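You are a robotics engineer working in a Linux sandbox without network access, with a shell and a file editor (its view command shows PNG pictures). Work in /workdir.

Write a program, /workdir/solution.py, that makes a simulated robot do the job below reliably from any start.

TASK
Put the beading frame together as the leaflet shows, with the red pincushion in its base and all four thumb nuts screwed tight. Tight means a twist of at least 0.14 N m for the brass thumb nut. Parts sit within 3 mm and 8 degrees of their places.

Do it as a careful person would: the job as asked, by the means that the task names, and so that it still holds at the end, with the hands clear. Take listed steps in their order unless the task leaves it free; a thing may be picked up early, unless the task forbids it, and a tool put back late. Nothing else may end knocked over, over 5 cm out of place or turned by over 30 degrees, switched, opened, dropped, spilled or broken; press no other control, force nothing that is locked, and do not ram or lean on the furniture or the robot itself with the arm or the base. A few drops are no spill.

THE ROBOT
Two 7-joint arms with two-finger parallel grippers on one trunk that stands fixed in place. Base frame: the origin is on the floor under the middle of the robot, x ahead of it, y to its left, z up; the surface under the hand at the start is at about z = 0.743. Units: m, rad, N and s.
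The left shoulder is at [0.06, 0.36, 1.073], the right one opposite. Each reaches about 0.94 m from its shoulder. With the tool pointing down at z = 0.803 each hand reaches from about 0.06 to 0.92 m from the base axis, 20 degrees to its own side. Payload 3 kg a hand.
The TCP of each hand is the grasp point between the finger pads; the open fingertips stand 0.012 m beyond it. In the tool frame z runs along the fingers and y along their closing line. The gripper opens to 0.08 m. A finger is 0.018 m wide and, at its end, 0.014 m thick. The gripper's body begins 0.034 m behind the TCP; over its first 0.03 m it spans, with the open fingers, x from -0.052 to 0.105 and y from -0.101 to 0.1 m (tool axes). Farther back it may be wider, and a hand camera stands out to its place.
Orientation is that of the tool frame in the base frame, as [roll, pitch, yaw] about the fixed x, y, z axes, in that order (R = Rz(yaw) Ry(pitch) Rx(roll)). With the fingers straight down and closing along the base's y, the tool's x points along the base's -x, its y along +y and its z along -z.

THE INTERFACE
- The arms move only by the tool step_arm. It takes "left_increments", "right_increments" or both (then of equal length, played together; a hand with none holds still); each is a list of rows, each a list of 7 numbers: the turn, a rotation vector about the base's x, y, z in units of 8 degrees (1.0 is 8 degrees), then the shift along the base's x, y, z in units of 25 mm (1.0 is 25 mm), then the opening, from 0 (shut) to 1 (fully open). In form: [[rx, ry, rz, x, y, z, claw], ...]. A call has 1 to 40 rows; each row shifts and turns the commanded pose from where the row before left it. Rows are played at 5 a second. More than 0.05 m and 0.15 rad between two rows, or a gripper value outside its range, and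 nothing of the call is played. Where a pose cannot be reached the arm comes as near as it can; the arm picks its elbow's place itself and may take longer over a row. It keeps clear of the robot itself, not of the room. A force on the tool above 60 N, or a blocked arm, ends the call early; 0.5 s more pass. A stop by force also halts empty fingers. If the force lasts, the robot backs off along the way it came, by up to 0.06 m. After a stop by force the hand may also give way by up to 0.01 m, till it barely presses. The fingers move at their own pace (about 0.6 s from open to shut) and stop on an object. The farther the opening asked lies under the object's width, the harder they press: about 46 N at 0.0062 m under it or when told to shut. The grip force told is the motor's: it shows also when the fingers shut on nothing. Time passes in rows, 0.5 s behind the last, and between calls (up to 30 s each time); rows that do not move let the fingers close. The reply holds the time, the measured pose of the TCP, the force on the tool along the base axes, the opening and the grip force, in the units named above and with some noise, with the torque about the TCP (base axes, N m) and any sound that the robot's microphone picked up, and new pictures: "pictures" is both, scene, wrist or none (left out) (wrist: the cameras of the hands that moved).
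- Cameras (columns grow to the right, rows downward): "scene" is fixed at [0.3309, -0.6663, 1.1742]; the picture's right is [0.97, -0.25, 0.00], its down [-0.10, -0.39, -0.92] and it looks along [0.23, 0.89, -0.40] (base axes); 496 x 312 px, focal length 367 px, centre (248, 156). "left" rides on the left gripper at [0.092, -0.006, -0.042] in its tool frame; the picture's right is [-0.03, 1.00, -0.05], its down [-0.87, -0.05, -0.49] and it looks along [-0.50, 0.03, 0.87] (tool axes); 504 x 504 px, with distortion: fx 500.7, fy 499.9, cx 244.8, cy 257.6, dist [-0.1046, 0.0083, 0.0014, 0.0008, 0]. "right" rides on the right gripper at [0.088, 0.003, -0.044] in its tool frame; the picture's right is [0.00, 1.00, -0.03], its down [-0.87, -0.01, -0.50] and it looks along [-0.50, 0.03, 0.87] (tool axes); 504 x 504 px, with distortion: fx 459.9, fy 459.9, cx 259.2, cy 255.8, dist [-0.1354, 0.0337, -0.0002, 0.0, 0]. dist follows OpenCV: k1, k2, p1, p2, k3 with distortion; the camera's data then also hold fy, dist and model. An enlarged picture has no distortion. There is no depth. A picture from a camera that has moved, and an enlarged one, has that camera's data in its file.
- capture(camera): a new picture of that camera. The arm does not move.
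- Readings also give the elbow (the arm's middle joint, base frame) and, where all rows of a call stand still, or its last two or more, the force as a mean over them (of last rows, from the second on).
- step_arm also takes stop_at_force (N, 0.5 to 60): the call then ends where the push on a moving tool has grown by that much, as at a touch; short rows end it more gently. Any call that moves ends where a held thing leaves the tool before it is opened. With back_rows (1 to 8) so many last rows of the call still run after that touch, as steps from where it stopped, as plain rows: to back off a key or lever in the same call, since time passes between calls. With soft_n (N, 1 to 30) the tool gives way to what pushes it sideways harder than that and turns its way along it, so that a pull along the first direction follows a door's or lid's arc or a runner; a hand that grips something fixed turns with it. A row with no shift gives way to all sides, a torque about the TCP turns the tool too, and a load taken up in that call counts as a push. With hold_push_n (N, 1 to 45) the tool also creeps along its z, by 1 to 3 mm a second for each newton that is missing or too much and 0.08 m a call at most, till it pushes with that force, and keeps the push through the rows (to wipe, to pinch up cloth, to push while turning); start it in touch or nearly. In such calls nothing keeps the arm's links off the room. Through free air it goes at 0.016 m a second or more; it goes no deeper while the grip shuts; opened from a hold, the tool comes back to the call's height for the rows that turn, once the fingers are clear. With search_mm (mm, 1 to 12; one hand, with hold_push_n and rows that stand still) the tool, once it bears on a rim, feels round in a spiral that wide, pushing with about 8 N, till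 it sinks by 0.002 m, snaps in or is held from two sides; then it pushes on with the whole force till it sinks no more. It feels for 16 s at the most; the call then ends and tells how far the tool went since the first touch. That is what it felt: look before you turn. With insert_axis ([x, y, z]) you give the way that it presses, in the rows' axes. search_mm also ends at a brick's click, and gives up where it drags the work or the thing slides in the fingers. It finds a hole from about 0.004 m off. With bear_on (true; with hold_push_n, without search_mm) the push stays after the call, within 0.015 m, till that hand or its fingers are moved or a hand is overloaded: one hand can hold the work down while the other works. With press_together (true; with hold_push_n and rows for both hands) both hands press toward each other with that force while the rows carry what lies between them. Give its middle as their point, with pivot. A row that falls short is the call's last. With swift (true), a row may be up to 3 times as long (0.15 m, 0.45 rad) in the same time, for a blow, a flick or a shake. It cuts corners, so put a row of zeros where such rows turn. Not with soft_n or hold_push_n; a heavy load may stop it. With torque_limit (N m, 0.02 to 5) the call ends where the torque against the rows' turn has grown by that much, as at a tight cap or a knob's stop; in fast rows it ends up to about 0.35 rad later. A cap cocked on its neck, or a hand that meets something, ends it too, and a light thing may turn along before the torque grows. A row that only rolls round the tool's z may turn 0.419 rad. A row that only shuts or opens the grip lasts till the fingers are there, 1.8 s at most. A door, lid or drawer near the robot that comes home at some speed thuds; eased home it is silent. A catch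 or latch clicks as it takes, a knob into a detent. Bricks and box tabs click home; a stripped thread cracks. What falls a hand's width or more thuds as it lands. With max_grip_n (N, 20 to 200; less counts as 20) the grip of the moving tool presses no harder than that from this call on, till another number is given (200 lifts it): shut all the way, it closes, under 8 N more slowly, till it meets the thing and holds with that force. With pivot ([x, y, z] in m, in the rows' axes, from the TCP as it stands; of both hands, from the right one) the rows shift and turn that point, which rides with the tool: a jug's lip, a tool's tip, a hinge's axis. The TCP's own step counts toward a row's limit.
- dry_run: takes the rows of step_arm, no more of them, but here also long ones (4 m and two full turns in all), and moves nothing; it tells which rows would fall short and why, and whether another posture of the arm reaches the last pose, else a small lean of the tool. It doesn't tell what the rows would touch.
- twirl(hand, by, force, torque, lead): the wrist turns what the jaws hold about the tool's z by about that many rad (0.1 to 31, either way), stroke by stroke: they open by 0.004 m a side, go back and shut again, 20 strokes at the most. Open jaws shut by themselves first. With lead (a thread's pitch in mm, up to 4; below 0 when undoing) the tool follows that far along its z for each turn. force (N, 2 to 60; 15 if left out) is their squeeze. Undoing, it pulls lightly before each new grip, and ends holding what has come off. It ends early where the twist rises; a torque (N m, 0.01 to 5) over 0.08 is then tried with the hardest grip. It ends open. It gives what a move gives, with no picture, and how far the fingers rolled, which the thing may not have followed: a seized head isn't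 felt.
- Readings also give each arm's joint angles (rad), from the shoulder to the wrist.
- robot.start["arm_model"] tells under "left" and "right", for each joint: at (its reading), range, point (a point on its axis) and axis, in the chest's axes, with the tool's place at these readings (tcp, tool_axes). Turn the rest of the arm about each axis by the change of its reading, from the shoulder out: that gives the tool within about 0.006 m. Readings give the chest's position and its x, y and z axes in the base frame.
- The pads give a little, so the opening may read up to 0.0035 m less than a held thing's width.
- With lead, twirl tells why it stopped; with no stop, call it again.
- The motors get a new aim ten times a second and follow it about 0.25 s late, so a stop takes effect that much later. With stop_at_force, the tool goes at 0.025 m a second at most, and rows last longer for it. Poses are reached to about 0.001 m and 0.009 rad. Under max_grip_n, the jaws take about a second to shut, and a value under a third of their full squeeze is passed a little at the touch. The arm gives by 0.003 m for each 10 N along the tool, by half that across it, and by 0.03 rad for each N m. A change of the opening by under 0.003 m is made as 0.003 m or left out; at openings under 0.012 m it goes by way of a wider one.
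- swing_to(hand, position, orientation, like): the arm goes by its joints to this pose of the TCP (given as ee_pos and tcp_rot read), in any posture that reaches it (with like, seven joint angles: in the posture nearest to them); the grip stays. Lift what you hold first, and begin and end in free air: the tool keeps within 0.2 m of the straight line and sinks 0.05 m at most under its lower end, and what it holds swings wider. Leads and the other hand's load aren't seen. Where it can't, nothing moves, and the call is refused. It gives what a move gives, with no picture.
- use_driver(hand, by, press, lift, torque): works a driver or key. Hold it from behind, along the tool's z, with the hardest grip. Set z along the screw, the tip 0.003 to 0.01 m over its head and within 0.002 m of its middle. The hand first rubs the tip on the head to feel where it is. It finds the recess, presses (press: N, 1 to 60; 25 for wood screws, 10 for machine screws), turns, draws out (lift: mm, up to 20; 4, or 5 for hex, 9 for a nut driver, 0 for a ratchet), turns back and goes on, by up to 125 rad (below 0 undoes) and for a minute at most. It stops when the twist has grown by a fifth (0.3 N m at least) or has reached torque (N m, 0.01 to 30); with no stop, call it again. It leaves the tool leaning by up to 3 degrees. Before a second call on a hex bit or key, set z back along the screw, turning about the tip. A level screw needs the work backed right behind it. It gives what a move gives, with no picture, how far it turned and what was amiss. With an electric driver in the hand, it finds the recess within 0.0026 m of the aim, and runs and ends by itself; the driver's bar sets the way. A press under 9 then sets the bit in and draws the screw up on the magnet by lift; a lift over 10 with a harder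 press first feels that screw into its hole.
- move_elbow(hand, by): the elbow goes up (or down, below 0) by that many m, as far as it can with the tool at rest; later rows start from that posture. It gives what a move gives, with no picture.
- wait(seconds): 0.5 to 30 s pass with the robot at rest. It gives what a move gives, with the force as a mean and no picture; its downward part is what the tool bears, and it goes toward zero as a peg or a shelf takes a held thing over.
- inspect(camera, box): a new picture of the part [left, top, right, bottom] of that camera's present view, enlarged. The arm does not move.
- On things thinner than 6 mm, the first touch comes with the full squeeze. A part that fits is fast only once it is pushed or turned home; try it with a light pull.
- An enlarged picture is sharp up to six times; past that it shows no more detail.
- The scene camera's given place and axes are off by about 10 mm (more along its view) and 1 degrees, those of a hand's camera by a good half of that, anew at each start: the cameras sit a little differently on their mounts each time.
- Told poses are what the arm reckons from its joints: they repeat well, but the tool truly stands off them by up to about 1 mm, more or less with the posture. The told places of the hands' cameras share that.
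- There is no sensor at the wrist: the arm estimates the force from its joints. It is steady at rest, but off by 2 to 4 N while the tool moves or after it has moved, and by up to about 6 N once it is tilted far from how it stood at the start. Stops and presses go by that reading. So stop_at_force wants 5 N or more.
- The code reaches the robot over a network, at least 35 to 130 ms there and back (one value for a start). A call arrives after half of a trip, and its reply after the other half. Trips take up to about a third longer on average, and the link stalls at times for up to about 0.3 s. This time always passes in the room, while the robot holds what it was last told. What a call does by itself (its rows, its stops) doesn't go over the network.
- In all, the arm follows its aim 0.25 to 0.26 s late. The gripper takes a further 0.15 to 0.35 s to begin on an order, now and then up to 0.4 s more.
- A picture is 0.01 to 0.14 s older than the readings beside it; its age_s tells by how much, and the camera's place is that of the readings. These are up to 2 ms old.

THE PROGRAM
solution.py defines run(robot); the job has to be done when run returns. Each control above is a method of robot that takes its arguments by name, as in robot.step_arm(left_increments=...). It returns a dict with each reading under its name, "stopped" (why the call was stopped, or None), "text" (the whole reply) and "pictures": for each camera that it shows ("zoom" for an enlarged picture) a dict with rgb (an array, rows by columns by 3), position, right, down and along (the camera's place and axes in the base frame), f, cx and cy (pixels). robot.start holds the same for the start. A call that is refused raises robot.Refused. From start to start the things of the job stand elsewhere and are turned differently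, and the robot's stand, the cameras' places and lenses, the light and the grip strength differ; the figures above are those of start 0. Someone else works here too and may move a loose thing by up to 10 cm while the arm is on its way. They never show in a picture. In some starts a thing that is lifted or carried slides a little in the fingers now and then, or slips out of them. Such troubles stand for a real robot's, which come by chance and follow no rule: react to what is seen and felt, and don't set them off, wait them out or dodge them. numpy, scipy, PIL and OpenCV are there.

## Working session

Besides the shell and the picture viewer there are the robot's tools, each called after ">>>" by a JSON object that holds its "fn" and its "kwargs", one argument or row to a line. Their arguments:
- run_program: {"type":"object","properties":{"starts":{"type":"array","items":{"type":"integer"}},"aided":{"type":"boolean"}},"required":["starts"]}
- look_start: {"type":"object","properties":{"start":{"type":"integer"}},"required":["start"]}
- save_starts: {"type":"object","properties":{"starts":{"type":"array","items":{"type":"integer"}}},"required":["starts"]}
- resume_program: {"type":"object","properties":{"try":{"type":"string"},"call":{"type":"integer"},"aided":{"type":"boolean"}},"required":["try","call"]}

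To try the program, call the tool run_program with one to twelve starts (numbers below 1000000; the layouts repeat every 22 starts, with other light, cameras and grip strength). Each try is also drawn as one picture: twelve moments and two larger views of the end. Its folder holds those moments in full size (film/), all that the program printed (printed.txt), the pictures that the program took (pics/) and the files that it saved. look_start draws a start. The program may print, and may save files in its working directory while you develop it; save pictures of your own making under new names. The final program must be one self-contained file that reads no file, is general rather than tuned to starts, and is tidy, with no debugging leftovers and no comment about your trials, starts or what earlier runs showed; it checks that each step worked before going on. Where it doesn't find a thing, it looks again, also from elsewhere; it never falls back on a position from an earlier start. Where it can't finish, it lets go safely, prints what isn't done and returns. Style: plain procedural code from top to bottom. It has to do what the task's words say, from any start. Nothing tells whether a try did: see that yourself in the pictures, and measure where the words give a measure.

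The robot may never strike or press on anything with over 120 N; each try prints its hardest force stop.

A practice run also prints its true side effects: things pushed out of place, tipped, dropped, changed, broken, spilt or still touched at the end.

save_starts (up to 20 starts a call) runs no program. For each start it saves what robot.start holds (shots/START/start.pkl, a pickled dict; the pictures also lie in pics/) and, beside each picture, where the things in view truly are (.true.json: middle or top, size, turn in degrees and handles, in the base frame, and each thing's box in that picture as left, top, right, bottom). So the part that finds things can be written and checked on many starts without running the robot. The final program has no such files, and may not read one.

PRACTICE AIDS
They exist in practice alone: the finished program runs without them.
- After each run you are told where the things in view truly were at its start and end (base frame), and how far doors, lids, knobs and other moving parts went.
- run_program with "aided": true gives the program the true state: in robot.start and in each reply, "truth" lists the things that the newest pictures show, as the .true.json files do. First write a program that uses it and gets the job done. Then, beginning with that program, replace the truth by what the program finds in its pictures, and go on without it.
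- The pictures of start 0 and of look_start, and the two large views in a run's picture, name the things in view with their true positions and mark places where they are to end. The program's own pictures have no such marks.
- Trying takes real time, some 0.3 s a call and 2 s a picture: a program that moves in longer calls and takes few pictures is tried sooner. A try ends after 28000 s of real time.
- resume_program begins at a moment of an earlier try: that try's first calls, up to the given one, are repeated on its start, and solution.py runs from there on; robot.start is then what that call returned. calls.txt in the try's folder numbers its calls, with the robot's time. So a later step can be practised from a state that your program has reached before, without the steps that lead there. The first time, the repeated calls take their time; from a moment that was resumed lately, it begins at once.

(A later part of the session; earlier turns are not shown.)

```bash
cd /workdir && cat src/60_room.py src/65_plan.py
```

```text
# ---------------------------------------------------------------- keeping clear of things

MAP = new_area((0.1, -0.85), (1.1, 1.9), 2 * MM)
SIDE_ROOM = 0.58
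# Points on the gripper's body, on its camera and on the box opposite, in the tool's frame.
PALM = MM * np.vstack([grid([x], np.linspace(-98, 98, count), [z]) for x, z, count in
                       [(0, -34, 23)] + [(side * x, z, count) for side in (-1, 1) for x, z, count in
                                         ((7, -34, 23), (14, -34, 23), (21, -41, 23), (27, -52, 15), (32, -70, 11), (32, -95, 9))]]
                      + [grid([x], [-17, -6, 6, 17], [z]) for x, z in ((50, -68), (72, -53), (83, -47), (94, -41), (102, -52), (109, -63))]
                      + [grid([-32, -43, -53], [-15, -5, 5, 15], [-41]), grid([-53], [-15, -5, 5, 15], [-60, -80])])


def finger_points(opening):
    """Points on both fingers, in the tool's frame."""
    outline = [(0, 12, 14)] + [(side * x, z, thickness) for side in (-1, 1)
                               for x, z, thickness in ((5, 11.7, 14), (9, 7.5, 14), (10, -7, 15), (11, -22, 21))]
    return np.vstack([grid([x * MM], side * (opening / 2 + np.linspace(0, thickness * MM, 5)), [z * MM])
                      for x, z, thickness in outline for side in (-1, 1)])


def arm_points(hand, tools):
    """The middles of balls that cover the wrist and the forearm, which bulges toward the robot's middle."""
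    along = tools[..., :3, 2]
    elbow, wrist, forearm, outward = arm_shape(hand, place_of(tools), along)
    points = [place_of(tools) - back * along for back in (0.14, 0.18, 0.22, 0.25)] + [elbow]
    for back, aside, rise in ((0, 0.01, 0), (0, 0.067, 0), (0.06, 0.075, 0.01), (0.12, 0.07, 0.02), (0.18, 0.05, 0.01), (0.23, 0, 0), (0.3, 0, 0)):
        points.append(wrist - back * forearm + aside * SIDE[hand] * np.cross(along, outward) + rise * Z)
    return np.stack(points, -2)


def cells_of(area, points):
    cells = np.rint((points[..., :2] - area["corner"]) / area["cell"]).astype(int)
    return tuple(np.moveaxis(np.clip(cells, 0, np.array(area["counts"]) - 1), -1, 0))


def room_under(points, heights, area=MAP):
    return points[..., 2] - heights[cells_of(area, points)]


def grown(heights, by):
    steps = round(by / MAP["cell"])
    squared = cv2.dilate(heights, np.ones((3, 3)), iterations=round(0.41 * steps))
    return cv2.dilate(squared, cv2.getStructuringElement(cv2.MORPH_CROSS, (3, 3)), iterations=steps - round(0.41 * steps))


def skin_of(job, part):
    return apply(part["frame"], job["shapes"][part["kind"]]["skin"])


def heights_of(job, parts):
    heights = np.full(MAP["counts"], job["table"], np.float32)
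    for part in parts:
        skin = skin_of(job, part)
        np.maximum.at(heights, cells_of(MAP, skin), np.float32(skin[:, 2]))
    return heights


def seat_frame(job, seat):
    return job["base"] @ seat["local"]


def seated_part(job, seat):
    return {"kind": seat["kind"], "frame": seat_frame(job, seat), "seat": seat}


def assembled(job):
    """The base and the parts that are in their seats."""
    return [{"kind": "base", "frame": job["base"]}] + [seated_part(job, seat) for seat in job["seats"] if seat["filled"]]


def built_shape(job):
    """The base and the large bodies of the parts in their seats, as one shape."""
    solids = list(DRAWINGS["base"]["solids"])
    for seat in job["seats"]:
        rot, place = rot_of(seat["local"]), place_of(seat["local"]) / (MM * job["scale"])
        solids += [(form, place + rot @ middle, abs(rot) @ half) for form, middle, half in DRAWINGS[seat["kind"]]["solids"]
                   if seat["filled"] and max(half) >= 20]
    return make_shape({**DRAWINGS["base"], "solids": solids}, job["scale"])


def same_part(one, two):
    return one["kind"] == two["kind"] and length(place_of(one["frame"]) - place_of(two["frame"])) < 0.008


def find_wall(job, views):
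    """A point at the foot of the wall where the table ends on the left, and the direction into the wall."""
    origin, normals = at_height(place_of(job["base"]), job["table"]), turn(np.arange(-35, 36)[:, None] * DEG * Z) @ Y
    distances, along = np.arange(0.42, 0.85, 0.004), np.linspace(-0.4, 0.2, 40)
    points = origin + normals[:, None, None] * distances[:, None, None] + np.cross(normals, Z)[:, None, None] * along[:, None]
    total, count = 0, 0
    for view in views:
        seen, shade = shows(view, points), np.log(sample(cv2.blur(np.float32(view["rgb"]), (3, 3)), project(view, points)) + 20) @ MIX.T
        both = seen[:, 4:] & seen[:, :-4]
        total, count = total + (shade[:, 4:] - shade[:, :-4]) * both[..., None], count + both
    steps = total / np.maximum(count, 1)[..., None]
    scores = length((steps / (length(steps)[..., None] + 0.1)).mean(2))
    angle, distance = np.unravel_index(scores.argmax(), scores.shape)
    return (origin + normals[angle] * distances[distance + 2], normals[angle]) if scores.max() > 0.4 else (origin + SIDE_ROOM * Y, Y)


def heights_in(job, views):
    relief = measure_relief(views, new_area(MAP["corner"], np.multiply(MAP["counts"], MAP["cell"]), 5 * MM), job["table"], 0.3)
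    return np.float32(relief["heights"][cells_of(relief, cell_places(MAP))])


def map_things(job, views):
    """Maps the heights of all things that are not parts of the kit."""
    job["things"] = heights_in(job, views)
    # The strip between the robot and the nearest bare cells is out of view, but also off the table.
    bare = job["things"] < job["table"] + 0.02
    job["things"][:int(np.median(bare.argmax(0)[bare.any(0)])) + 12] = job["table"]
    job["wall"] = find_wall(job, views)
    job["things"][wall_gap(job, at_height(cell_places(MAP), 0.0)) < 0.015] = 2.0
    for part in assembled(job):
        unmap(job, part)


def unmap(job, part):
    """Takes a part of the kit out of the map of the other things."""
    things, levels = job["things"], skin_of(job, part)[:, 2]
    halo = grown(heights_of(job, [part]), 0.034 if part["kind"] == "leg" else 0.024) > job["table"] + MM
    if FOLDS[part["kind"]] == 24:
        halo &= cv2.morphologyEx(things, cv2.MORPH_OPEN, np.ones((17, 17))) < levels.max() + 0.06
    things[halo] = np.minimum(things[halo], levels.min() + 0.005)


def obstacles(job, without=None, parts=None):
    """Height maps, grown by the room that fingers, gripper and arm need."""
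    parts = heights_of(job, [part for part in parts or job["loose"] + assembled(job) if not (without and same_part(part, without))])
    both = np.maximum(parts, job["things"])
    return {"parts": parts, "near parts": grown(parts, 0.004), "things": grown(job["things"], 0.008),
            "all": grown(both, 0.01), "wide": np.maximum(grown(parts, 0.02), grown(job["things"], 0.04)),
            "arm": np.max([grown(both, radius) + drop for radius, drop in ((0.066, 0.025), (0.054, 0.045), (0.034, 0.056))], axis=0)}


def moving_points(job, hand):
    """Points on the gripper, the fingers and what they hold, in the tool's frame."""
    points = [PALM[::2], finger_points(job["now"][hand + "_grip_width"])[::2]]
    if held := holding(job, hand):
        points.append(apply(held["frame"], job["shapes"][held["kind"]]["points"][::7]))
    return np.vstack(points)


def headroom(job, hand, tools, layer):
    """The least height of the hand, its load and the arm above the mapped things, per tool pose."""
    return np.minimum(room_under(apply(tools, moving_points(job, hand)), job["maps"][layer]).min(-1),
                      room_under(arm_points(hand, tools), job["maps"]["arm"]).min(-1))


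def within_reach(hand, tools, span=LONGEST_SPAN):
    """The tool poses, drawn toward the shoulder or away from it where the arm needs that."""
    for _ in range(4):
        wrist = arm_shape(hand, place_of(tools), tools[..., :3, 2])[1] - shoulder(hand)
        excess = np.maximum(length(wrist) - span, 0) - np.maximum(0.25 - length(wrist[..., :2]), 0)
        tools = shifted(tools, -unit(wrist * [1, 1, 0]) * excess[..., None])
    return tools


def travel(job, hand, goal):
    """Goes up, across and down to the goal, no higher than is needed to clear everything."""
    start = job["aim"][hand]
    routes = []
    for height in np.arange(min(start[2, 3], goal[2, 3], 1.2), 1.22, 0.02):
        ends = within_reach(hand, np.array([shifted(tool, Z * max(height - tool[2, 3], 0)) for tool in (start, goal)]), EASY_SPAN)
        across = within_reach(hand, tool_path(hand, *ends), EASY_SPAN)
        upright = np.concatenate([tool_path(hand, start, ends[0]), tool_path(hand, goal, ends[1])])
        slanted = upright[length(upright[:, None, :2, 3] - [start[:2, 3], goal[:2, 3]]).min(1) > 0.008]
        room = headroom(job, hand, np.concatenate([ends, across]), "wide").min()
        room = min(room - 0.025, headroom(job, hand, np.concatenate([ends, slanted]), "all").min())
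        routes.append((min(room, 0), height, ends[0], across))
        if room > 0:
            break
    *_, top, across = max(routes, key=lambda route: route[:2])
    if length(place_of(top) - place_of(start)) > 2 * MM:
        move(job, hand, top)
    cruise(job, hand, across)
    if apart(job["aim"][hand], across[-1]):
        move(job, hand, across[-1])
    if not np.allclose(job["aim"][hand], goal, atol=1e-4):
        move(job, hand, goal)


def vantage_points(job, hand, points, rot, nearest):
    """Tool poses from which the camera sees the points, with what speaks against each, and its lines of sight."""
    centre, mount = points.mean(0), camera_in_tool(job, hand)
    outward = unit((centre - shoulder(hand)) * [1, 1, 0])
    rots = np.array([rot] + [rot_of(rolled(hand, centre + 0.1 * Z, unit(lean * outward - Z), roll))
                             for lean in (0, 0.5) for roll in (1.2, 0, -1.5, -3)])
    rays = unit(grid(np.linspace(-0.42, 0.42, 7), np.linspace(-0.36, 0.24, 5), [1]))
    spots = apply(mount, np.vstack([rays * nearest * farther for farther in (1, 1.2, 1.45, 1.75, 2.2)]))
    tools = pose(centre - rotate(pose(rot=rots), spots), rots[:, None]).reshape(-1, 4, 4)
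    misfit = np.repeat(np.arange(len(rots)) > 0, len(spots)) * 1.5
    keep = np.flatnonzero((strain(hand, tools) < 0.9) & (tools[:, 2, 3] < 1.3))
    keep = keep[headroom(job, hand, tools[keep], "all") > 0.02]
    tools, eyes = tools[keep], place_of(tools[keep] @ mount)
    camera = {**job["lens"][hand], "frame": mount, "centre": np.array([job["lens"][hand][key] for key in ("cx", "cy")])}
    lost = ~shows({**camera, "open": open_pixels(job, hand, camera, np.eye(4))}, apply(inverse(tools), points))
    sights = unit(eyes - centre)
    blocked = (room_under(centre + sights[:, None] * np.arange(0.07, 0.2, 0.01)[:, None], job["maps"]["all"]) < 0).any(1)
    misfit = misfit[keep] + 4 * lost.mean(1) + blocked + 0.7 * length(eyes - centre) / nearest + 4 * np.maximum(0.75 - sights[:, 2], 0)
    if holding(job, hand) and job["held"]["kind"] == "nut":
        # A nut that fell inside the frame would be out of the fingers' reach.
        misfit += 1.5 * np.all(abs(apply(inverse(job["base"]), place_of(tools))[:, :2]) < (0.1, 0.07), axis=1)
    return tools, misfit, sights


def look_at(job, hand, groups, rot, count, nearest=0.16):
    """Pictures of each group of points from some well-separated places, with the tool turned as given if it can be."""
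    tools, misfit, sights = vantage_points(job, hand, np.vstack(groups), rot, nearest)
    if not len(tools):
        raise RuntimeError("there is no place to look from")
    chosen, views = [], []
    for _ in range(count):
        chosen.insert(0, misfit.argmin())
        misfit = misfit + 2.5 * np.exp(-length(sights - sights[chosen[0]]) / 0.3)
    for tool in tools[chosen]:
        travel(job, hand, tool)
        views += [picture(job, hand, group) for group in groups]
    return views


# ---------------------------------------------------------------- choosing hand, grasp and stopovers

# Per kind, in millimetres and degrees: the width between the pads, the points to hold, how far the TCP may
# stay short of them, the greatest lean about the closing line, and the turns about the part's length.
HOLDS = {
    "cushion": (43, [(0, 0, 19)], [2], 180, [0]),
    "leg": (20, [(0, 0, 48)], [3, 7, 10], 120, [0]),
    "slat": (24, [(x, 0, 0) for x in (-36, -18, 0, 18, 36)], [3, 8.5], 45, [0, -90, 90]),
    "roller": (22, [(x, 0, 0) for x in (-52, -30, 0, 30, 52)], [3], 45, np.arange(-90, 91, 7.5)),
    "nut": (26, [(0, 0, 5.5), (0, 0, -5.5)], [2, 4.5], 180, [0]),
}
# The turns from upright in which a part may be set down on the way, and in which it then comes to rest.
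STOPOVERS = {"cushion": [(67, 67), (88, 88), (110, 88), (180, 180)], "leg": [(0, 0), (90, 90)], "slat": [(0, 0), (63, 0)],
             "roller": [(0, 0)], "nut": [(0, 0), (22.5, 0), (90, 90), (105, 90), (180, 180)]}
HOPELESS = 50.0
THREAD_LENGTH = 0.006


def symmetries(kind):
    spins = turn(np.arange(FOLDS[kind])[:, None] * -2 * np.pi / FOLDS[kind] * Z)
    return pose(rot=np.concatenate([spins, spins @ turn(np.pi * X)]) if kind in ("slat", "roller") else spins)


def blinded(job, kind, grasp):
    """The share of the hand camera's view that a part covers when it is held so."""
    camera, solids = grasp @ camera_in_tool(job, "left"), job["shapes"][kind]["solids"]
    rays = np.multiply.outer(np.arange(0.02, 0.12, 0.005), unit(grid(np.linspace(-0.45, 0.45, 13), np.linspace(-0.4, 0.3, 5), [1])))
    return 1.0 if distance_to(solids, place_of(camera)) < 0.025 else (distance_to(solids, apply(camera, rays)) < 0.002).any(0).mean()


def list_grasps(job, kind):
    """The tool's poses in the part's frame, the widths that the fingers meet there, and what speaks against each."""
    width, points, shorts, lean, rolls = HOLDS[kind]
    grasps = []
    for point, short, pitch, roll in itertools.product(points, shorts, np.arange(-lean, lean + 1, 7.5), rolls):
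        rot = turn(roll * DEG * X) @ turn(pitch * DEG * Y) @ DOWN
        tool = pose((np.multiply(point, job["scale"]) - short * rot[:, 2]) * MM, rot)
        room = distance_to(job["shapes"][kind]["solids"], apply(tool, PALM)).min()
        if room > (0.012 if kind in ("slat", "roller") else 0.002) and (blind := blinded(job, kind, tool)) < 0.75:
            grasps.append((tool, (10 if kind == "slat" and roll else width) * MM * job["scale"],
                           0.04 * short + 0.02 * abs(point[0]) + 5 * max(blind - 0.55, 0)))
    return [np.array(column) for column in zip(*grasps)]


def finger_costs(tools, widths, maps, floor):
    """What speaks against lowering the open fingers at each tool pose, and the opening that suits it best."""
    costs, spares = [], np.array([0.014, 0.009, 0.005])
    shut = finger_points(0.0)
    sides = np.sign(finger_points(1.0)) * Y
    for spare in spares:
        fingers = apply(tools, shut + sides * (widths + spare)[:, None, None] / 2)
        cost = 30 * (0.014 - spare) + HOPELESS * (fingers[..., 2].min(-1) < floor)
        cost += 20 * (room_under(fingers, maps["parts"]) < 0).mean(-1) + 3 * (room_under(fingers, maps["near parts"]) < 0).mean(-1)
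        if "close" in maps:
            depth = -room_under(fingers[:, shut[:, 2] > 0], maps["close"]["heights"], maps["close"])
            # The highest cells are mostly those that the pictures leave open, so they count little.
            cost += 3.5 * np.tanh(3.5 * np.interp(depth, (0, 0.006, 0.021, 0.027), (0, 1, 1, 0.15)).mean(-1))
        costs.append(cost)
    return np.min(costs, axis=0), widths + spares[np.argmin(costs, axis=0)]


def tool_costs(hand, tools, widths, maps, floor):
    """What speaks against each tool pose, and the opening to go with it."""
    costs, openings = np.full((2, *tools.shape[:-2]), HOPELESS)
    able = (tools[..., 2, 2] < -0.17) & (abs(tools[..., 2, 1]) < 0.72)
    able[able] = strain(hand, tools[able]) < 1
    tools = tools[able]
    palm = apply(tools, PALM)
    widths, floor = (np.broadcast_to(values, able.shape)[able] for values in (widths, floor))
    cost, openings[able] = finger_costs(tools, widths, maps, floor)
    cost += 1.5 * (1 + tools[:, 2, 2]) + 0.3 * length(tools[:, :2, 2]) + 1.5 * abs(tools[:, 2, 1])
    cost += 9 * np.maximum(0.77 + tools[:, 2, 2], 0) + np.interp(strain(hand, tools), (0.2, 0.6, 0.9, 1), (0, 0.3, 0.75, 1.5))
    for room, wanted, steep in ((room_under(palm, maps["near parts"]), 0.003, 0.002), (room_under(palm, maps["things"]), 0.015, 0.02),
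                                (room_under(arm_points(hand, tools), maps["arm"]), 0.025, 0.02)):
        cost += (np.maximum(wanted - room.min(-1), 0) / steep) ** 2
    costs[able] = np.where(cost < 6, cost, HOPELESS)
    return costs, openings


def grasp_table(job, kind, frame, maps):
    """Tool poses (copy, grasp) on a part at that pose, with their costs and openings (hand, copy, grasp)."""
    grasps, widths, dislike = job["grasps"][kind]
    tools = frame @ symmetries(kind)[:, None] @ grasps
    floor = apply(frame, job["shapes"][kind]["points"])[:, 2].min()
    if kind in ("slat", "roller"):
        # There is room under these on the legs, and between the rails of their tray.
        floor = floor - (0.03 if floor > job["table"] + 0.07 else 0.008 * (abs(grasps[:, 0, 3]) < 0.024))
    floor = np.maximum(floor, job["table"]) + 0.5 * MM
    costs, openings = np.swapaxes([tool_costs(hand, tools, widths, maps, floor) for hand in HANDS], 0, 1)
    return tools, costs + dislike, openings


def free_spots(job, kind, maps):
    """A few bare places in front of the work where a part can be set down for a new grasp."""
    bare = np.maximum(maps["parts"], job["things"])[::5, ::5] < job["table"] + 0.008
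    room, places = ndimage.distance_transform_edt(bare) * 5 * MAP["cell"], cell_places(MAP)[::5, ::5]
    ahead = max(0.46, job["base"][0, 3] - 0.24)
    unfit = (room < length(job["shapes"][kind]["points"][:, :2]).max() + 0.025) | (places[..., 0] < ahead - 0.07)
    misfits = [length(places - (ahead, aside)) + 1.5 * np.maximum(0.13 - room, 0) + 10 * unfit for aside in (0, -0.22, 0.22)]
    return [at_height(places.reshape(-1, 2)[misfit.argmin()], job["table"]) for misfit in misfits if misfit.min() < 10]


def list_stopovers(job, kind, maps):
    """Poses for setting a part down, the poses it then rests in, and the costs (hand, grasp) at both."""
    stopovers = []
    for spot, (set_down, rest) in itertools.product(free_spots(job, kind, maps), STOPOVERS[kind]):
        for heading in np.arange(0, 360 / (FOLDS[kind] if set_down % 180 == 0 else 1), 45):
            frames = [resting(job["shapes"][kind], turn(heading * DEG * Z) @ turn(tilt * DEG * X), spot) for tilt in (set_down, rest)]
            costs = [grasp_table(job, kind, frame, maps)[1].min(1) for frame in frames[:1 + (set_down != rest)]]
            stopovers.append((*frames, costs[0] + 2.5 + 0.5 * (set_down != rest), costs[-1]))
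    return stopovers


def stroke_lengths(costs):
    """For how many further steps of clockwise turn each grasp of a nut (hand, copy, grasp) stays possible."""
    return np.cumprod([np.roll(costs < 4, -step, axis=1) for step in range(17)], axis=0).sum(0) - 1


def entry_frame(job, seat):
    """Where a part is let go: in its seat or, for a nut, at the start of the thread."""
    return shifted(seat_frame(job, seat), THREAD_LENGTH * Z * (seat["kind"] == "nut"))


def seat_costs(job, seat):
    costs = grasp_table(job, seat["kind"], entry_frame(job, seat), job["maps"])[1]
    return (costs + 3 / np.maximum(stroke_lengths(costs), 0.5) if seat["kind"] == "nut" else costs).min(1)


def best_move(job, part, seat, maps, onward):
    """The cheapest way to take the part to one of the onward places (costs, pose to set down in, pose at rest)."""
    tools, costs, openings = grasp_table(job, part["kind"], part["frame"], maps)
    for failed in part.get("failed", ()):
        costs += 2.5 * np.exp(-(length(np.cross(tools[..., :3, 1], failed[:3, 1])) / 0.4) ** 2 - length(place_of(tools - failed)) / 0.03)
    totals = costs.min(1) + np.array([option[0] for option in onward])
    option, hand, grasp = np.unravel_index(totals.argmin(), totals.shape)
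    copy = costs[hand, :, grasp].argmin()
    return {"cost": totals.min(), "part": part, "seat": seat, "hand": HANDS[hand], "tool": tools[copy, grasp],
            "opening": openings[hand, copy, grasp], "width": job["grasps"][part["kind"]][1][grasp],
            "stopover": onward[option][1:], "onward": onward}


def loss_by_waiting(job, part, stage):
    """How much harder the part will be to grasp once the first kinds of parts, that many, are in their seats."""
    kinds = list(COUNTS)[:stage]
    then = [other for other in job["loose"] + assembled(job) if other["kind"] not in kinds]
    then += [{"kind": seat["kind"], "frame": seat_frame(job, seat)} for seat in job["seats"] if seat["kind"] in kinds]
    now, later = (grasp_table(job, part["kind"], part["frame"], obstacles(job, part, parts))[1].min() for parts in (None, then))
    return np.clip(later - now, 0, 4)


def plan_clearing(job):
    """A move that sets aside a part which the growing frame would shut in, or None."""
    for part in job["loose"]:
        if part["kind"] in ("slat", "roller", "nut") and loss_by_waiting(job, part, list(COUNTS).index(part["kind"])) > 1.8:
            stopovers = [(putting, down, rest) for down, rest, putting, _ in list_stopovers(job, part["kind"], job["maps"])]
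            if stopovers and (plan := best_move(job, part, None, obstacles(job, part), stopovers))["cost"] < HOPELESS:
                return plan
    return None


def plan_move(job, parts, seats):
    """Which of the parts to take next, toward which of the seats, and how. Far seats come first."""
    kind = seats[0]["kind"]
    around = [obstacles(job, part) for part in parts]
    goals = [[(seat_costs(job, seat),)] for seat in seats]
    urgency = [loss_by_waiting(job, part, list(COUNTS).index(kind) + 1) for part in parts]
    for with_stopovers in (False, True):
        stopovers, plans = list_stopovers(job, kind, job["maps"]) if with_stopovers else [], []
        for seat, goal in zip(seats, goals):
            onward = goal
            for _ in range(3):
                later = np.min([option[0] for option in onward], axis=0)
                onward = goal + [(putting + (taking + later).min(), down, rest) for down, rest, putting, taking in stopovers]
            plans.append([best_move(job, part, seat, maps, onward) for part, maps in zip(parts, around)])
        costs = np.array([[plan["cost"] for plan in row] for row in plans])
        order = costs + 1 - urgency - 40 * np.array([seat_frame(job, seat)[:1, 3] for seat in seats]) * (kind in ("leg", "roller"))
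        order[linear_sum_assignment(np.minimum(costs, 6))] -= 1
        row, column = np.unravel_index(order.argmin(), order.shape)
        if costs[row, column] < 3.5 and costs.min(1).max() < HOPELESS:
            break
    return plans[row][column]




def plan_rolling(job, part):
    """A move that lifts a roller and sets it back, turned toward holes up by as much as the hand can lean."""
    frame, (grasps, widths, _), maps = part["frame"], job["grasps"]["roller"], obstacles(job, part)
    rest = frame @ pose(rot=turn(-np.clip(wrap(np.arctan2(frame[2, 1], frame[2, 2]), np.pi), -32 * DEG, 32 * DEG) * X))
    down, grasps = shifted(rest, max(job["table"] + 0.026 - rest[2, 3], 0.003) * Z), symmetries("roller")[:, None] @ grasps
    slanted = abs((frame @ grasps)[..., 2, 1]) > 0.07
    costs = [tool_costs(hand, down @ grasps, widths, maps, job["table"])[0] + HOPELESS * slanted for hand in HANDS]
    return best_move(job, part, None, maps, [(np.min(costs, axis=1), down, rest)])


def plan_next(job, parts, seats):
    """The next move. A roller that has rolled over is first turned back, and a seat that is too far is
    reached by taking the roller from the nearer seat anew, with a slanted hand."""
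    plan, detours = plan_move(job, parts, seats), []
    if plan["part"]["kind"] == "roller":
        nearer = [part for part in assembled(job) if part["kind"] == "roller" and part["frame"][0, 3] < seat_frame(job, seats[0])[0, 3]]
        if abs(plan["part"]["frame"][2, 1]) > 0.35:
            detours.append(plan_rolling(job, plan["part"]))
        if nearer and plan["cost"] >= HOPELESS:
            detours.append(plan_move(job, nearer, seats))
    return next((detour for detour in detours if detour["cost"] < HOPELESS), plan)
```

```bash
cd /workdir && cat src/70_act.py
```

```text
# ---------------------------------------------------------------- keeping track of the parts

SEEN = 0.3


def part_points(job, part, margin=0.008):
    """The corners of a box round the part."""
    points = job["shapes"][part["kind"]]["points"]
    return apply(part["frame"], grid(*zip(points.min(0) - margin, points.max(0) + margin)))


def covers_near(job, place, but=None):
    """The other parts that may hide something at the place."""
    return [(job["shapes"][part["kind"]]["solids"], part["frame"]) for part in assembled(job)[1:]
            if part["kind"] != but and distance_to(job["shapes"][part["kind"]]["solids"], apply(inverse(part["frame"]), place)) < 0.05]


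def wanted(job, kind):
    """How many parts of that kind should be lying about."""
    return sum(seat["kind"] == kind and not seat["filled"] for seat in job["seats"]) - bool(job["held"] and job["held"]["kind"] == kind)


def locate_base(job, views, guesses):
    """Takes the base to be at that one of the guesses where the pictures show it best, with what is on it."""
    shape = built_shape(job)
    frame, score = max((fit(views_of(views, place_of(guess)), shape, guess, (8, 6, 4, 3, 2, 2), SLACK["base"])
                        for guess in [job["base"]] + guesses if length(place_of(guess - job["base"])) < 0.2), key=lambda found: found[1])
    if score > 1.2 * SEEN:
        spin = wrap(turn_vector(rot_of(frame) @ rot_of(job["base"]).T)[2], np.pi)
        job["base"] = pose(at_height(place_of(frame), job["base"][2, 3]), turn(spin * Z) @ rot_of(job["base"]))


def take_stock(job, views, corner, size):
    """Replaces what was known about the base and the loose parts in that region by what the pictures show."""
    def covered(part):
        place = middle_of(job, part)
        return np.all(abs(place[:2] - corner - np.divide(size, 2)) < np.divide(size, 2) - 0.03) and len(views_of(views, place)) > 1

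    sightings = search(job, views, ["base"] + [kind for kind in COUNTS if wanted(job, kind)], corner, size)
    if covered(assembled(job)[0]):
        locate_base(job, views, [found["frame"] for found in sightings if found["kind"] == "base" and covered(found)][:3])
    known = [part for part in job["loose"] if not covered(part)]
    fresh = distinct(job, [found for found in sightings if found["kind"] != "base" and found["score"] > SEEN], assembled(job) + known)
    fresh = [{**found, "frame": levelled(job, found["kind"], found["frame"])} for found in fresh
             if sum(kind == found["kind"] and length(middle_of(job, found) - place) < 0.015 for kind, place in job["mistaken"]) < 2]
    ranked = sorted(known + fresh, key=lambda part: -part["score"])
    job["loose"] = [part for kind in COUNTS for part in [part for part in ranked if part["kind"] == kind][:wanted(job, kind)]]
    for part in job["loose"]:
        unmap(job, part)
    job["maps"] = obstacles(job)


def look_over_table(job, views):
    map_things(job, views)
    take_stock(job, views, (0.22, -0.7), (0.8, 1.6))


def look_over(job, hand, place, remap=False):
    """Looks again at everything round the place and, if asked, at where the table is bare there."""
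    park(job, OTHER[hand])
    region = at_height(place, job["table"] + 0.02) + grid((-0.15, 0, 0.15), (-0.15, 0, 0.15), [0])
    views = look_at(job, hand, [region], rot_of(job["aim"][hand]), 7 if remap else 4, nearest=0.4)
    if remap:
        near = length(cell_places(MAP) - place[:2]) < 0.15
        job["things"][near] = np.minimum(job["things"], heights_in(job, views))[near]
    take_stock(job, views, place[:2] - 0.256, (0.512, 0.512))


def doubt(job, part):
    """Notes a sighting that has misled. If it does so twice, it is ignored from then on."""
    job["mistaken"].append((part["kind"], middle_of(job, part)))


# ---------------------------------------------------------------- taking a part

def way_out(tool):
    """The steepest direction in which the open fingers slide off a part."""
    return unit(Z - tool[2, 1] * tool[:3, 1])


def raised(hand, tool, by):
    return within_reach(hand, shifted(tool, way_out(tool) * by))


def study(job, hand, part, rot):
    """Finds a part's exact pose in close pictures. Gives the height maps for grasping it."""
    kind = part["kind"]
    views = look_at(job, hand, [part_points(job, part, 0.03 if kind == "nut" else 0.012)], rot, 3,
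                    nearest=0.26 if kind in ("slat", "roller") else 0.18)
    frame, score = examine(job, views, kind, part["frame"])
    if score < SEEN + 0.1 * (kind in ("slat", "roller")):
        doubt(job, part)
        look_over(job, hand, middle_of(job, part))
        raise RuntimeError(f"the {kind} is not where it was seen")
    part.update(frame=frame, studied=True)
    job["maps"], maps = obstacles(job), obstacles(job, part)
    if kind == "nut" or kind in ("leg", "cushion") and frame[2, 2] < 0.9:
        maps["close"] = measure_relief(views, new_area(middle_of(job, part)[:2] - 0.06, (0.12, 0.12), 1.5 * MM), job["table"], 0.045)
    return maps


def reconsider(job, part):
    """Looks closely at a part for which no grasp was found or, if that did not help, at what stands round it."""
    hand = HANDS[int(part["frame"][1, 3] < 0)]
    park(job, OTHER[hand])
    if not part.get("studied"):
        study(job, hand, part, DOWN)
        return
    if part["score"] < 1.5 * SEEN:
        doubt(job, part)
    look_over(job, hand, middle_of(job, part), remap=True)
    raise RuntimeError(f"the {part['kind']} cannot be brought to its place")


def dodged(plan, maps):
    """The planned tool pose, moved a little along the pads where that gives the fingers more room."""
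    asides = np.array([0, -0.004, 0.004])
    tools = shifted(plan["tool"], np.outer(asides, unit(np.cross(plan["tool"][:3, 1], Z))))
    return tools[np.argmin(finger_costs(tools, np.full(3, plan["width"]), maps, 0.0)[0] + 40 * abs(asides))]


def take(job, plan):
    hand, part, kind = plan["hand"], plan["part"], plan["part"]["kind"]
    park(job, OTHER[hand])
    set_opening(job, hand, FULL_OPENING)
    onward = [(costs + HOPELESS * (np.array(HANDS) != hand)[:, None], *poses) for costs, *poses in plan["onward"]]
    maps = study(job, hand, part, rot_of(plan["tool"]))
    plan = best_move(job, part, plan["seat"], maps, onward)
    if plan["cost"] >= HOPELESS:
        raise RuntimeError(f"the {kind} lies otherwise than it seemed")
    tool = dodged(plan, maps) if kind == "nut" and abs(part["frame"][2, 2]) > 0.97 else plan["tool"]
    job["opening"][hand] = plan["opening"]
    travel(job, hand, raised(hand, tool, 0.06))
    frame, score = fit([picture(job, hand, part_points(job, part))], job["shapes"][kind], part["frame"], (3, 2, 1, 1), [0.01] * 3 + [0.002] * 3)
    if score < 0.6 * SEEN or length(place_of(frame) - place_of(part["frame"])) > 0.004:
        look_over(job, hand, place_of(tool))
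        raise RuntimeError(f"the {kind} has moved")
    part.setdefault("failed", []).append(tool)
    if settle(job, hand, raised(hand, tool, 0.024), 0.6 * MM, stop_at_force=10) or move(job, hand, tool, stop_at_force=10):
        if job["aim"][hand][2, 3] - tool[2, 3] > 0.003:
            move(job, hand, raised(hand, tool, 0.06))
            raise RuntimeError(f"something kept the fingers from the {kind}")
        move(job, hand, shifted(job["aim"][hand], 0.5 * MM * Z))
    set_opening(job, hand, 0.0, max_grip_n=20 if kind == "cushion" else 200)
    width = job["now"][hand + "_grip_width"]
    if not -(0.02 if kind == "cushion" else 0.0045) < width - plan["width"] < 0.002:
        set_opening(job, hand, plan["opening"])
        move(job, hand, raised(hand, tool, 0.06))
        raise RuntimeError(f"the fingers did not close on the {kind} as they should")
    job["loose"] = [other for other in job["loose"] if other is not part]
    part.get("seat", {}).update(filled=False, done=False)
    job["held"] = {"hand": hand, "kind": kind, "width": width, "frame": squared(job, kind, inverse(tool_pose(job, hand)) @ part["frame"]),
                   "seat": plan["seat"], "stopover": plan["stopover"], "tries": 0}
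    job["maps"] = obstacles(job)
    follow(job, hand, within_reach(hand, shifted(tool, np.outer((0.004, 0.01, 0.018, 0.03, 0.045, 0.06), Z))))
    check_hold(job)


def squared(job, kind, frame):
    """A part's pose in the tool after the closing fingers have centred it and turned it to lie against them."""
    rot, middle = rot_of(frame), job["shapes"][kind]["solids"][0][1]
    if kind in ("leg", "slat"):
        side = rot[:, abs(rot[1]).argmax()]
        rot = turn(turn_between(side, np.sign(side[1]) * Y)) @ rot
    elif kind != "cushion":
        axis = rot[:, 0 if kind == "roller" else 2]
        rot = turn(turn_between(axis, unit(axis * [1, 0, 1]))) @ rot
    return pose(apply(frame, middle) * [1, 0, 1] - rot @ middle, rot)


def fit_hold(job, view, tool, kind, frame):
    """A held part's pose in a picture. It has most likely sunk between the pads, but may also have turned."""
    shape, up = job["shapes"][kind], way_out(tool)
    pivot = inverse(frame) @ pose(place_of(tool), np.c_[np.cross(tool[:3, 1], up), tool[:3, 1], up])
    if kind == "roller":
        pivot[1:3, 3] = 0
    if kind == "cushion":
        across, squeeze = pivot[:3, 1], 0.9 - job["held"]["width"] / (HOLDS[kind][0] * MM * job["scale"])
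        shape = {**shape, "points": shape["points"] - squeeze * np.outer(shape["points"] @ across, across),
                 "solids": [(form, middle, half * [1 - squeeze, 1 - squeeze, 1]) for form, middle, half in shape["solids"]]}
    roll = 0.05 if kind == "roller" else 0.003
    trials = [(change, (2, 2, 1.5, 1.3), (roll, 0.002, 0.005, 0.0001, 0.0006, 0.002), 5 * abs(change[5]))
              for change in grid([0], [0], [0], [0], [0], np.arange(2.5, -11, -2.5) * MM)]
    rolls, sideways = ((-0.25, 0, 0.25), [0]) if kind == "roller" else ([0], (-0.006, 0, 0.006))
    trials += [(change, (5, 4, 3, 2, 1.5, 1.3), (4 * roll, 0.1, 0.005, 0.0015, 0.0006, 0.003), 0.13 + 4 * abs(change[3]))
               for change in grid(rolls, (-0.15, 0, 0.15), [0], sideways, [0], (0, -0.004))]
    found = [(*fit([view], shape, nudged(frame @ pivot, change) @ inverse(pivot), reaches, slack, pivot=pivot), doubt)
             for change, reaches, slack, doubt in trials]
    return max(found, key=lambda result: result[1] - result[2])[:2]


def check_hold(job):
    """Measures how the part sits in the fingers, since it may have slid."""
    held, hand = job["held"], job["held"]["hand"]
    view = picture(job, hand, part_points(job, {**held, "frame": tool_pose(job, hand) @ held["frame"]}, 0.005), of_load=True)
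    tool = tool_pose(job, hand)
    held["frame"] = inverse(tool) @ fit_hold(job, view, tool, held["kind"], tool @ held["frame"])[0]


# ---------------------------------------------------------------- setting a part down

# How far above its seat a part first meets its socket or stud, in millimetres.
ENTRY = {"cushion": 15, "leg": 16, "slat": 28, "roller": 18, "nut": 0}


def carrying_poses(job, target):
    """The tool poses that would bring the held part to the target or a pose like it, and their costs."""
    held = job["held"]
    tools = target @ symmetries(held["kind"]) @ inverse(held["frame"])
    costs = tool_costs(held["hand"], tools, held["width"], job["maps"], job["table"] - 2 * MM)[0]
    if held["kind"] == "nut" and not held["stopover"]:
        costs = costs + 3 / np.maximum(stroke_lengths(costs[None])[0], 0.5)
    return tools, costs + 0.05 * length(turn_vector(rot_of(tools) @ rot_of(job["aim"][held["hand"]]).T))


def carrying_pose(job, target):
    tools, costs = carrying_poses(job, target)
    if costs.min() >= HOPELESS:
        raise RuntimeError(f"the {job['held']['kind']} cannot be brought there as it is held")
    return tools[costs.argmin()]


def back_off(job, hand, path):
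    """Leaves a contact, in which the arm's aim may have come to differ from its pose."""
    follow(job, hand, path, exact=False)
    job["aim"][hand] = tool_pose(job, hand)


def let_go(job, hand, kind):
    job.update(held=None, maps=obstacles(job))
    set_opening(job, hand, HOLDS[kind][0] * MM * job["scale"] + 0.009, exact=False)
    back_off(job, hand, [raised(hand, job["aim"][hand], by) for by in (0, 0.008, 0.02, 0.04, 0.06)])


def legs_under(job, seat):
    """The seats of the legs whose studs go through the part in that seat."""
    return [other for other in job["seats"] if other["kind"] == "leg" and distance_to(
        job["shapes"][seat["kind"]]["solids"], apply(inverse(seat["local"]), at_height(place_of(other["local"]), seat["local"][2, 3]))) < 0]


def measure_seat(job, hand, seat, rot):
    """The exact pose for the part in that seat, from close pictures of its socket or its studs."""
    frame, scale = seat_frame(job, seat), job["scale"]
    box = grid(*[(-0.02, 0.02)] * 3)
    if seat["kind"] in ("cushion", "leg"):
        views = look_at(job, hand, [place_of(frame) + box * [1, 1, 0.2]], rot, 2)
        base, score = fit(views, rims_only(job["shapes"]["base"]), job["base"], (5, 3, 2, 1, 0.7, 0.5),
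                          (1e-6, 1e-6, 0.003, 0.004, 0.004, 0.002), pivot=seat["local"])
        found = base @ seat["local"]
    else:
        legs = [seat_frame(job, leg) for leg in legs_under(job, seat)]
        views = look_at(job, hand, [apply(leg, 0.075 * scale * Z) + box for leg in legs], rot, 2, nearest=0.08 + 0.07 * len(legs))
        tips, scores = zip(*(measure_stud(job, views[index::len(legs)], leg) for index, leg in enumerate(legs)))
        spin = wrap(turn_between(frame[:3, 0], (tips[-1] - tips[0]) * [1, 1, 0])[2], np.pi)
        found, score = pose(np.mean(tips, axis=0) + (seat["local"][2, 3] - STUD_TIP * scale) * Z, turn(spin * Z) @ rot_of(frame)), min(scores)
    if score < 0.8 * SEEN:
        look_over(job, hand, place_of(job["base"]))
        raise RuntimeError(f"the place for the {seat['kind']} is not where it was")
    return found


def measure_stud(job, views, leg):
    """The tip of a leg's stud, and how plainly the pictures show it with what is round it."""
    tip = pose(STUD_TIP * job["scale"] * Z)
    covers = covers_near(job, place_of(leg @ tip), but="leg")
    rollers = [part["frame"] for part in assembled(job) if part["kind"] == "roller" and length(place_of(part["frame"] - leg)[:2]) < 0.11]
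    shape, guess = (job["shapes"]["roller"], rollers[0]) if rollers else (job["shapes"]["leg"], leg)
    found, score = fit(views, shape, guess, (5, 4, 3, 2, 1, 0.7), [0.02] * 3 + [0.004, 0.004, 0.002], () if rollers else covers, inverse(guess) @ leg @ tip)
    leg = shifted(leg, apply(found @ inverse(guess), place_of(leg @ tip)) - place_of(leg @ tip))
    stud = only(job["shapes"]["leg"], job["shapes"]["leg"]["points"][:, 2] > 0.062 * job["scale"])
    return place_of(fit(views, stud, leg, (1.5, 1, 0.7, 0.5), [0.01] * 3 + [0.001] * 3, covers, tip)[0] @ tip), score


def lower(job, tool, target, entry):
    """Lowers the held part till it bears. If it stops at its way in, tries it turned a little, then feels for the way."""
    hand = job["held"]["hand"]
    for aim in spun(tool, place_of(target), (0, 0.014, -0.014, 0)):
        if not settle(job, hand, shifted(aim, (entry + 0.004) * Z), stop_at_force=8):
            move(job, hand, shifted(aim, -0.01 * Z), stop_at_force=8)
        if not entry or not entry - 0.005 < job["aim"][hand][2, 3] - tool[2, 3] < entry + 0.008:
            break
        move(job, hand, shifted(job["aim"][hand], 0.007 * Z))
    if entry and 0.005 < job["aim"][hand][2, 3] - tool[2, 3] < entry + 0.015:
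        follow(job, hand, [job["aim"][hand]] * 4, hold_push_n=8, search_mm=4 + job["held"]["tries"], insert_axis=[0, 0, -1])
    return tool_pose(job, hand)[2, 3] - tool[2, 3] < 0.006


def mount(job):
    """Puts the held part into its seat and makes sure that it sits there."""
    held = job["held"]
    hand, kind, seat = held["hand"], held["kind"], held["seat"]
    lift, entry = THREAD_LENGTH * Z * (kind == "nut"), ENTRY[kind] * MM * job["scale"]
    target = shifted(measure_seat(job, hand, seat, rot_of(carrying_pose(job, entry_frame(job, seat)))), lift)
    travel(job, hand, within_reach(hand, shifted(carrying_pose(job, target), (entry + 0.025) * Z)))
    check_hold(job)
    tool = carrying_pose(job, target)
    if not lower(job, tool, target, entry):
        back_off(job, hand, tool_path(hand, job["aim"][hand], within_reach(hand, shifted(tool, (entry + 0.03) * Z))))
        raise RuntimeError(f"the {kind} did not go home")
    seat.update(filled=True, done=kind != "nut", turned=0.0, tight=False, doubts=0)
    try:
        if kind == "nut":
            seat["turned"] = start_thread(job, target)
    finally:
        let_go(job, hand, kind)
    if kind != "nut":
        check_seat(job, hand, seat)


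def check_seat(job, hand, seat):
    part = seated_part(job, seat)
    views = look_at(job, hand, [part_points(job, part)], rot_of(job["aim"][hand]), 2, nearest=0.26 if part["kind"] in ("slat", "roller") else 0.17)
    frame, score = fit(views, job["shapes"][part["kind"]], part["frame"], (5, 4, 3, 2, 1, 0.7), SLACK[part["kind"]])
    if length(place_of(frame - part["frame"])[:2]) > 0.0035:
        look_over(job, hand, place_of(job["base"]))
        frame, score = fit(views, job["shapes"][part["kind"]], seat_frame(job, seat), (5, 4, 3, 2, 1, 0.7), SLACK[part["kind"]])
    off = inverse(seat_frame(job, seat)) @ frame
    if score < 0.8 * SEEN or length(place_of(off)) > 0.005 or off[2, 2] < np.cos(10 * DEG):
        job["loose"].append({"kind": part["kind"], "frame": frame, "score": SEEN})
        give_up_seat(job, seat)


def give_up_seat(job, seat):
    seat.update(filled=False, done=False)
    job.update(last_seen=place_of(seat_frame(job, seat)), searches=0)
    raise RuntimeError(f"the {seat['kind']} does not sit in its place")


def spare_stopover(job):
    """A pose in which the held part can be set down however it sits in the fingers, and the pose it may rest in."""
    held, shape = job["held"], job["shapes"][job["held"]["kind"]]
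    options = [(down, rest, -rest[2, 2]) for down, rest, *_ in list_stopovers(job, held["kind"], job["maps"])]
    for spot, heading, lean in itertools.product(free_spots(job, held["kind"], job["maps"]), range(0, 360, 45), range(-30, 31, 10)):
        down = resting(shape, turn(heading * DEG * Z) @ turn(lean * DEG * Y) @ DOWN @ rot_of(held["frame"]), spot)
        options.append((down, down, 6 + 200 * (down[2, 3] - job["table"])))
    if not options:
        raise RuntimeError(f"there is no bare place for the {held['kind']}")
    return min(options, key=lambda option: carrying_poses(job, option[0])[1].min() + option[2])[:2]


def set_aside(job):
    """Sets the held part down on a bare place of the table, from where it can be taken anew."""
    held = job["held"]
    hand, kind = held["hand"], held["kind"]
    if not held["stopover"] or carrying_poses(job, held["stopover"][0])[1].min() >= HOPELESS:
        held["stopover"] = spare_stopover(job)
    down, rest = held["stopover"]
    travel(job, hand, shifted(carrying_pose(job, down), 0.035 * Z))
    check_hold(job)
    move(job, hand, shifted(carrying_pose(job, down), 0.02 * Z))
    move(job, hand, shifted(job["aim"][hand], -0.026 * Z), stop_at_force=7)
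    job["loose"].append({"kind": kind, "frame": rest, "score": 0.6})
    let_go(job, hand, kind)
```

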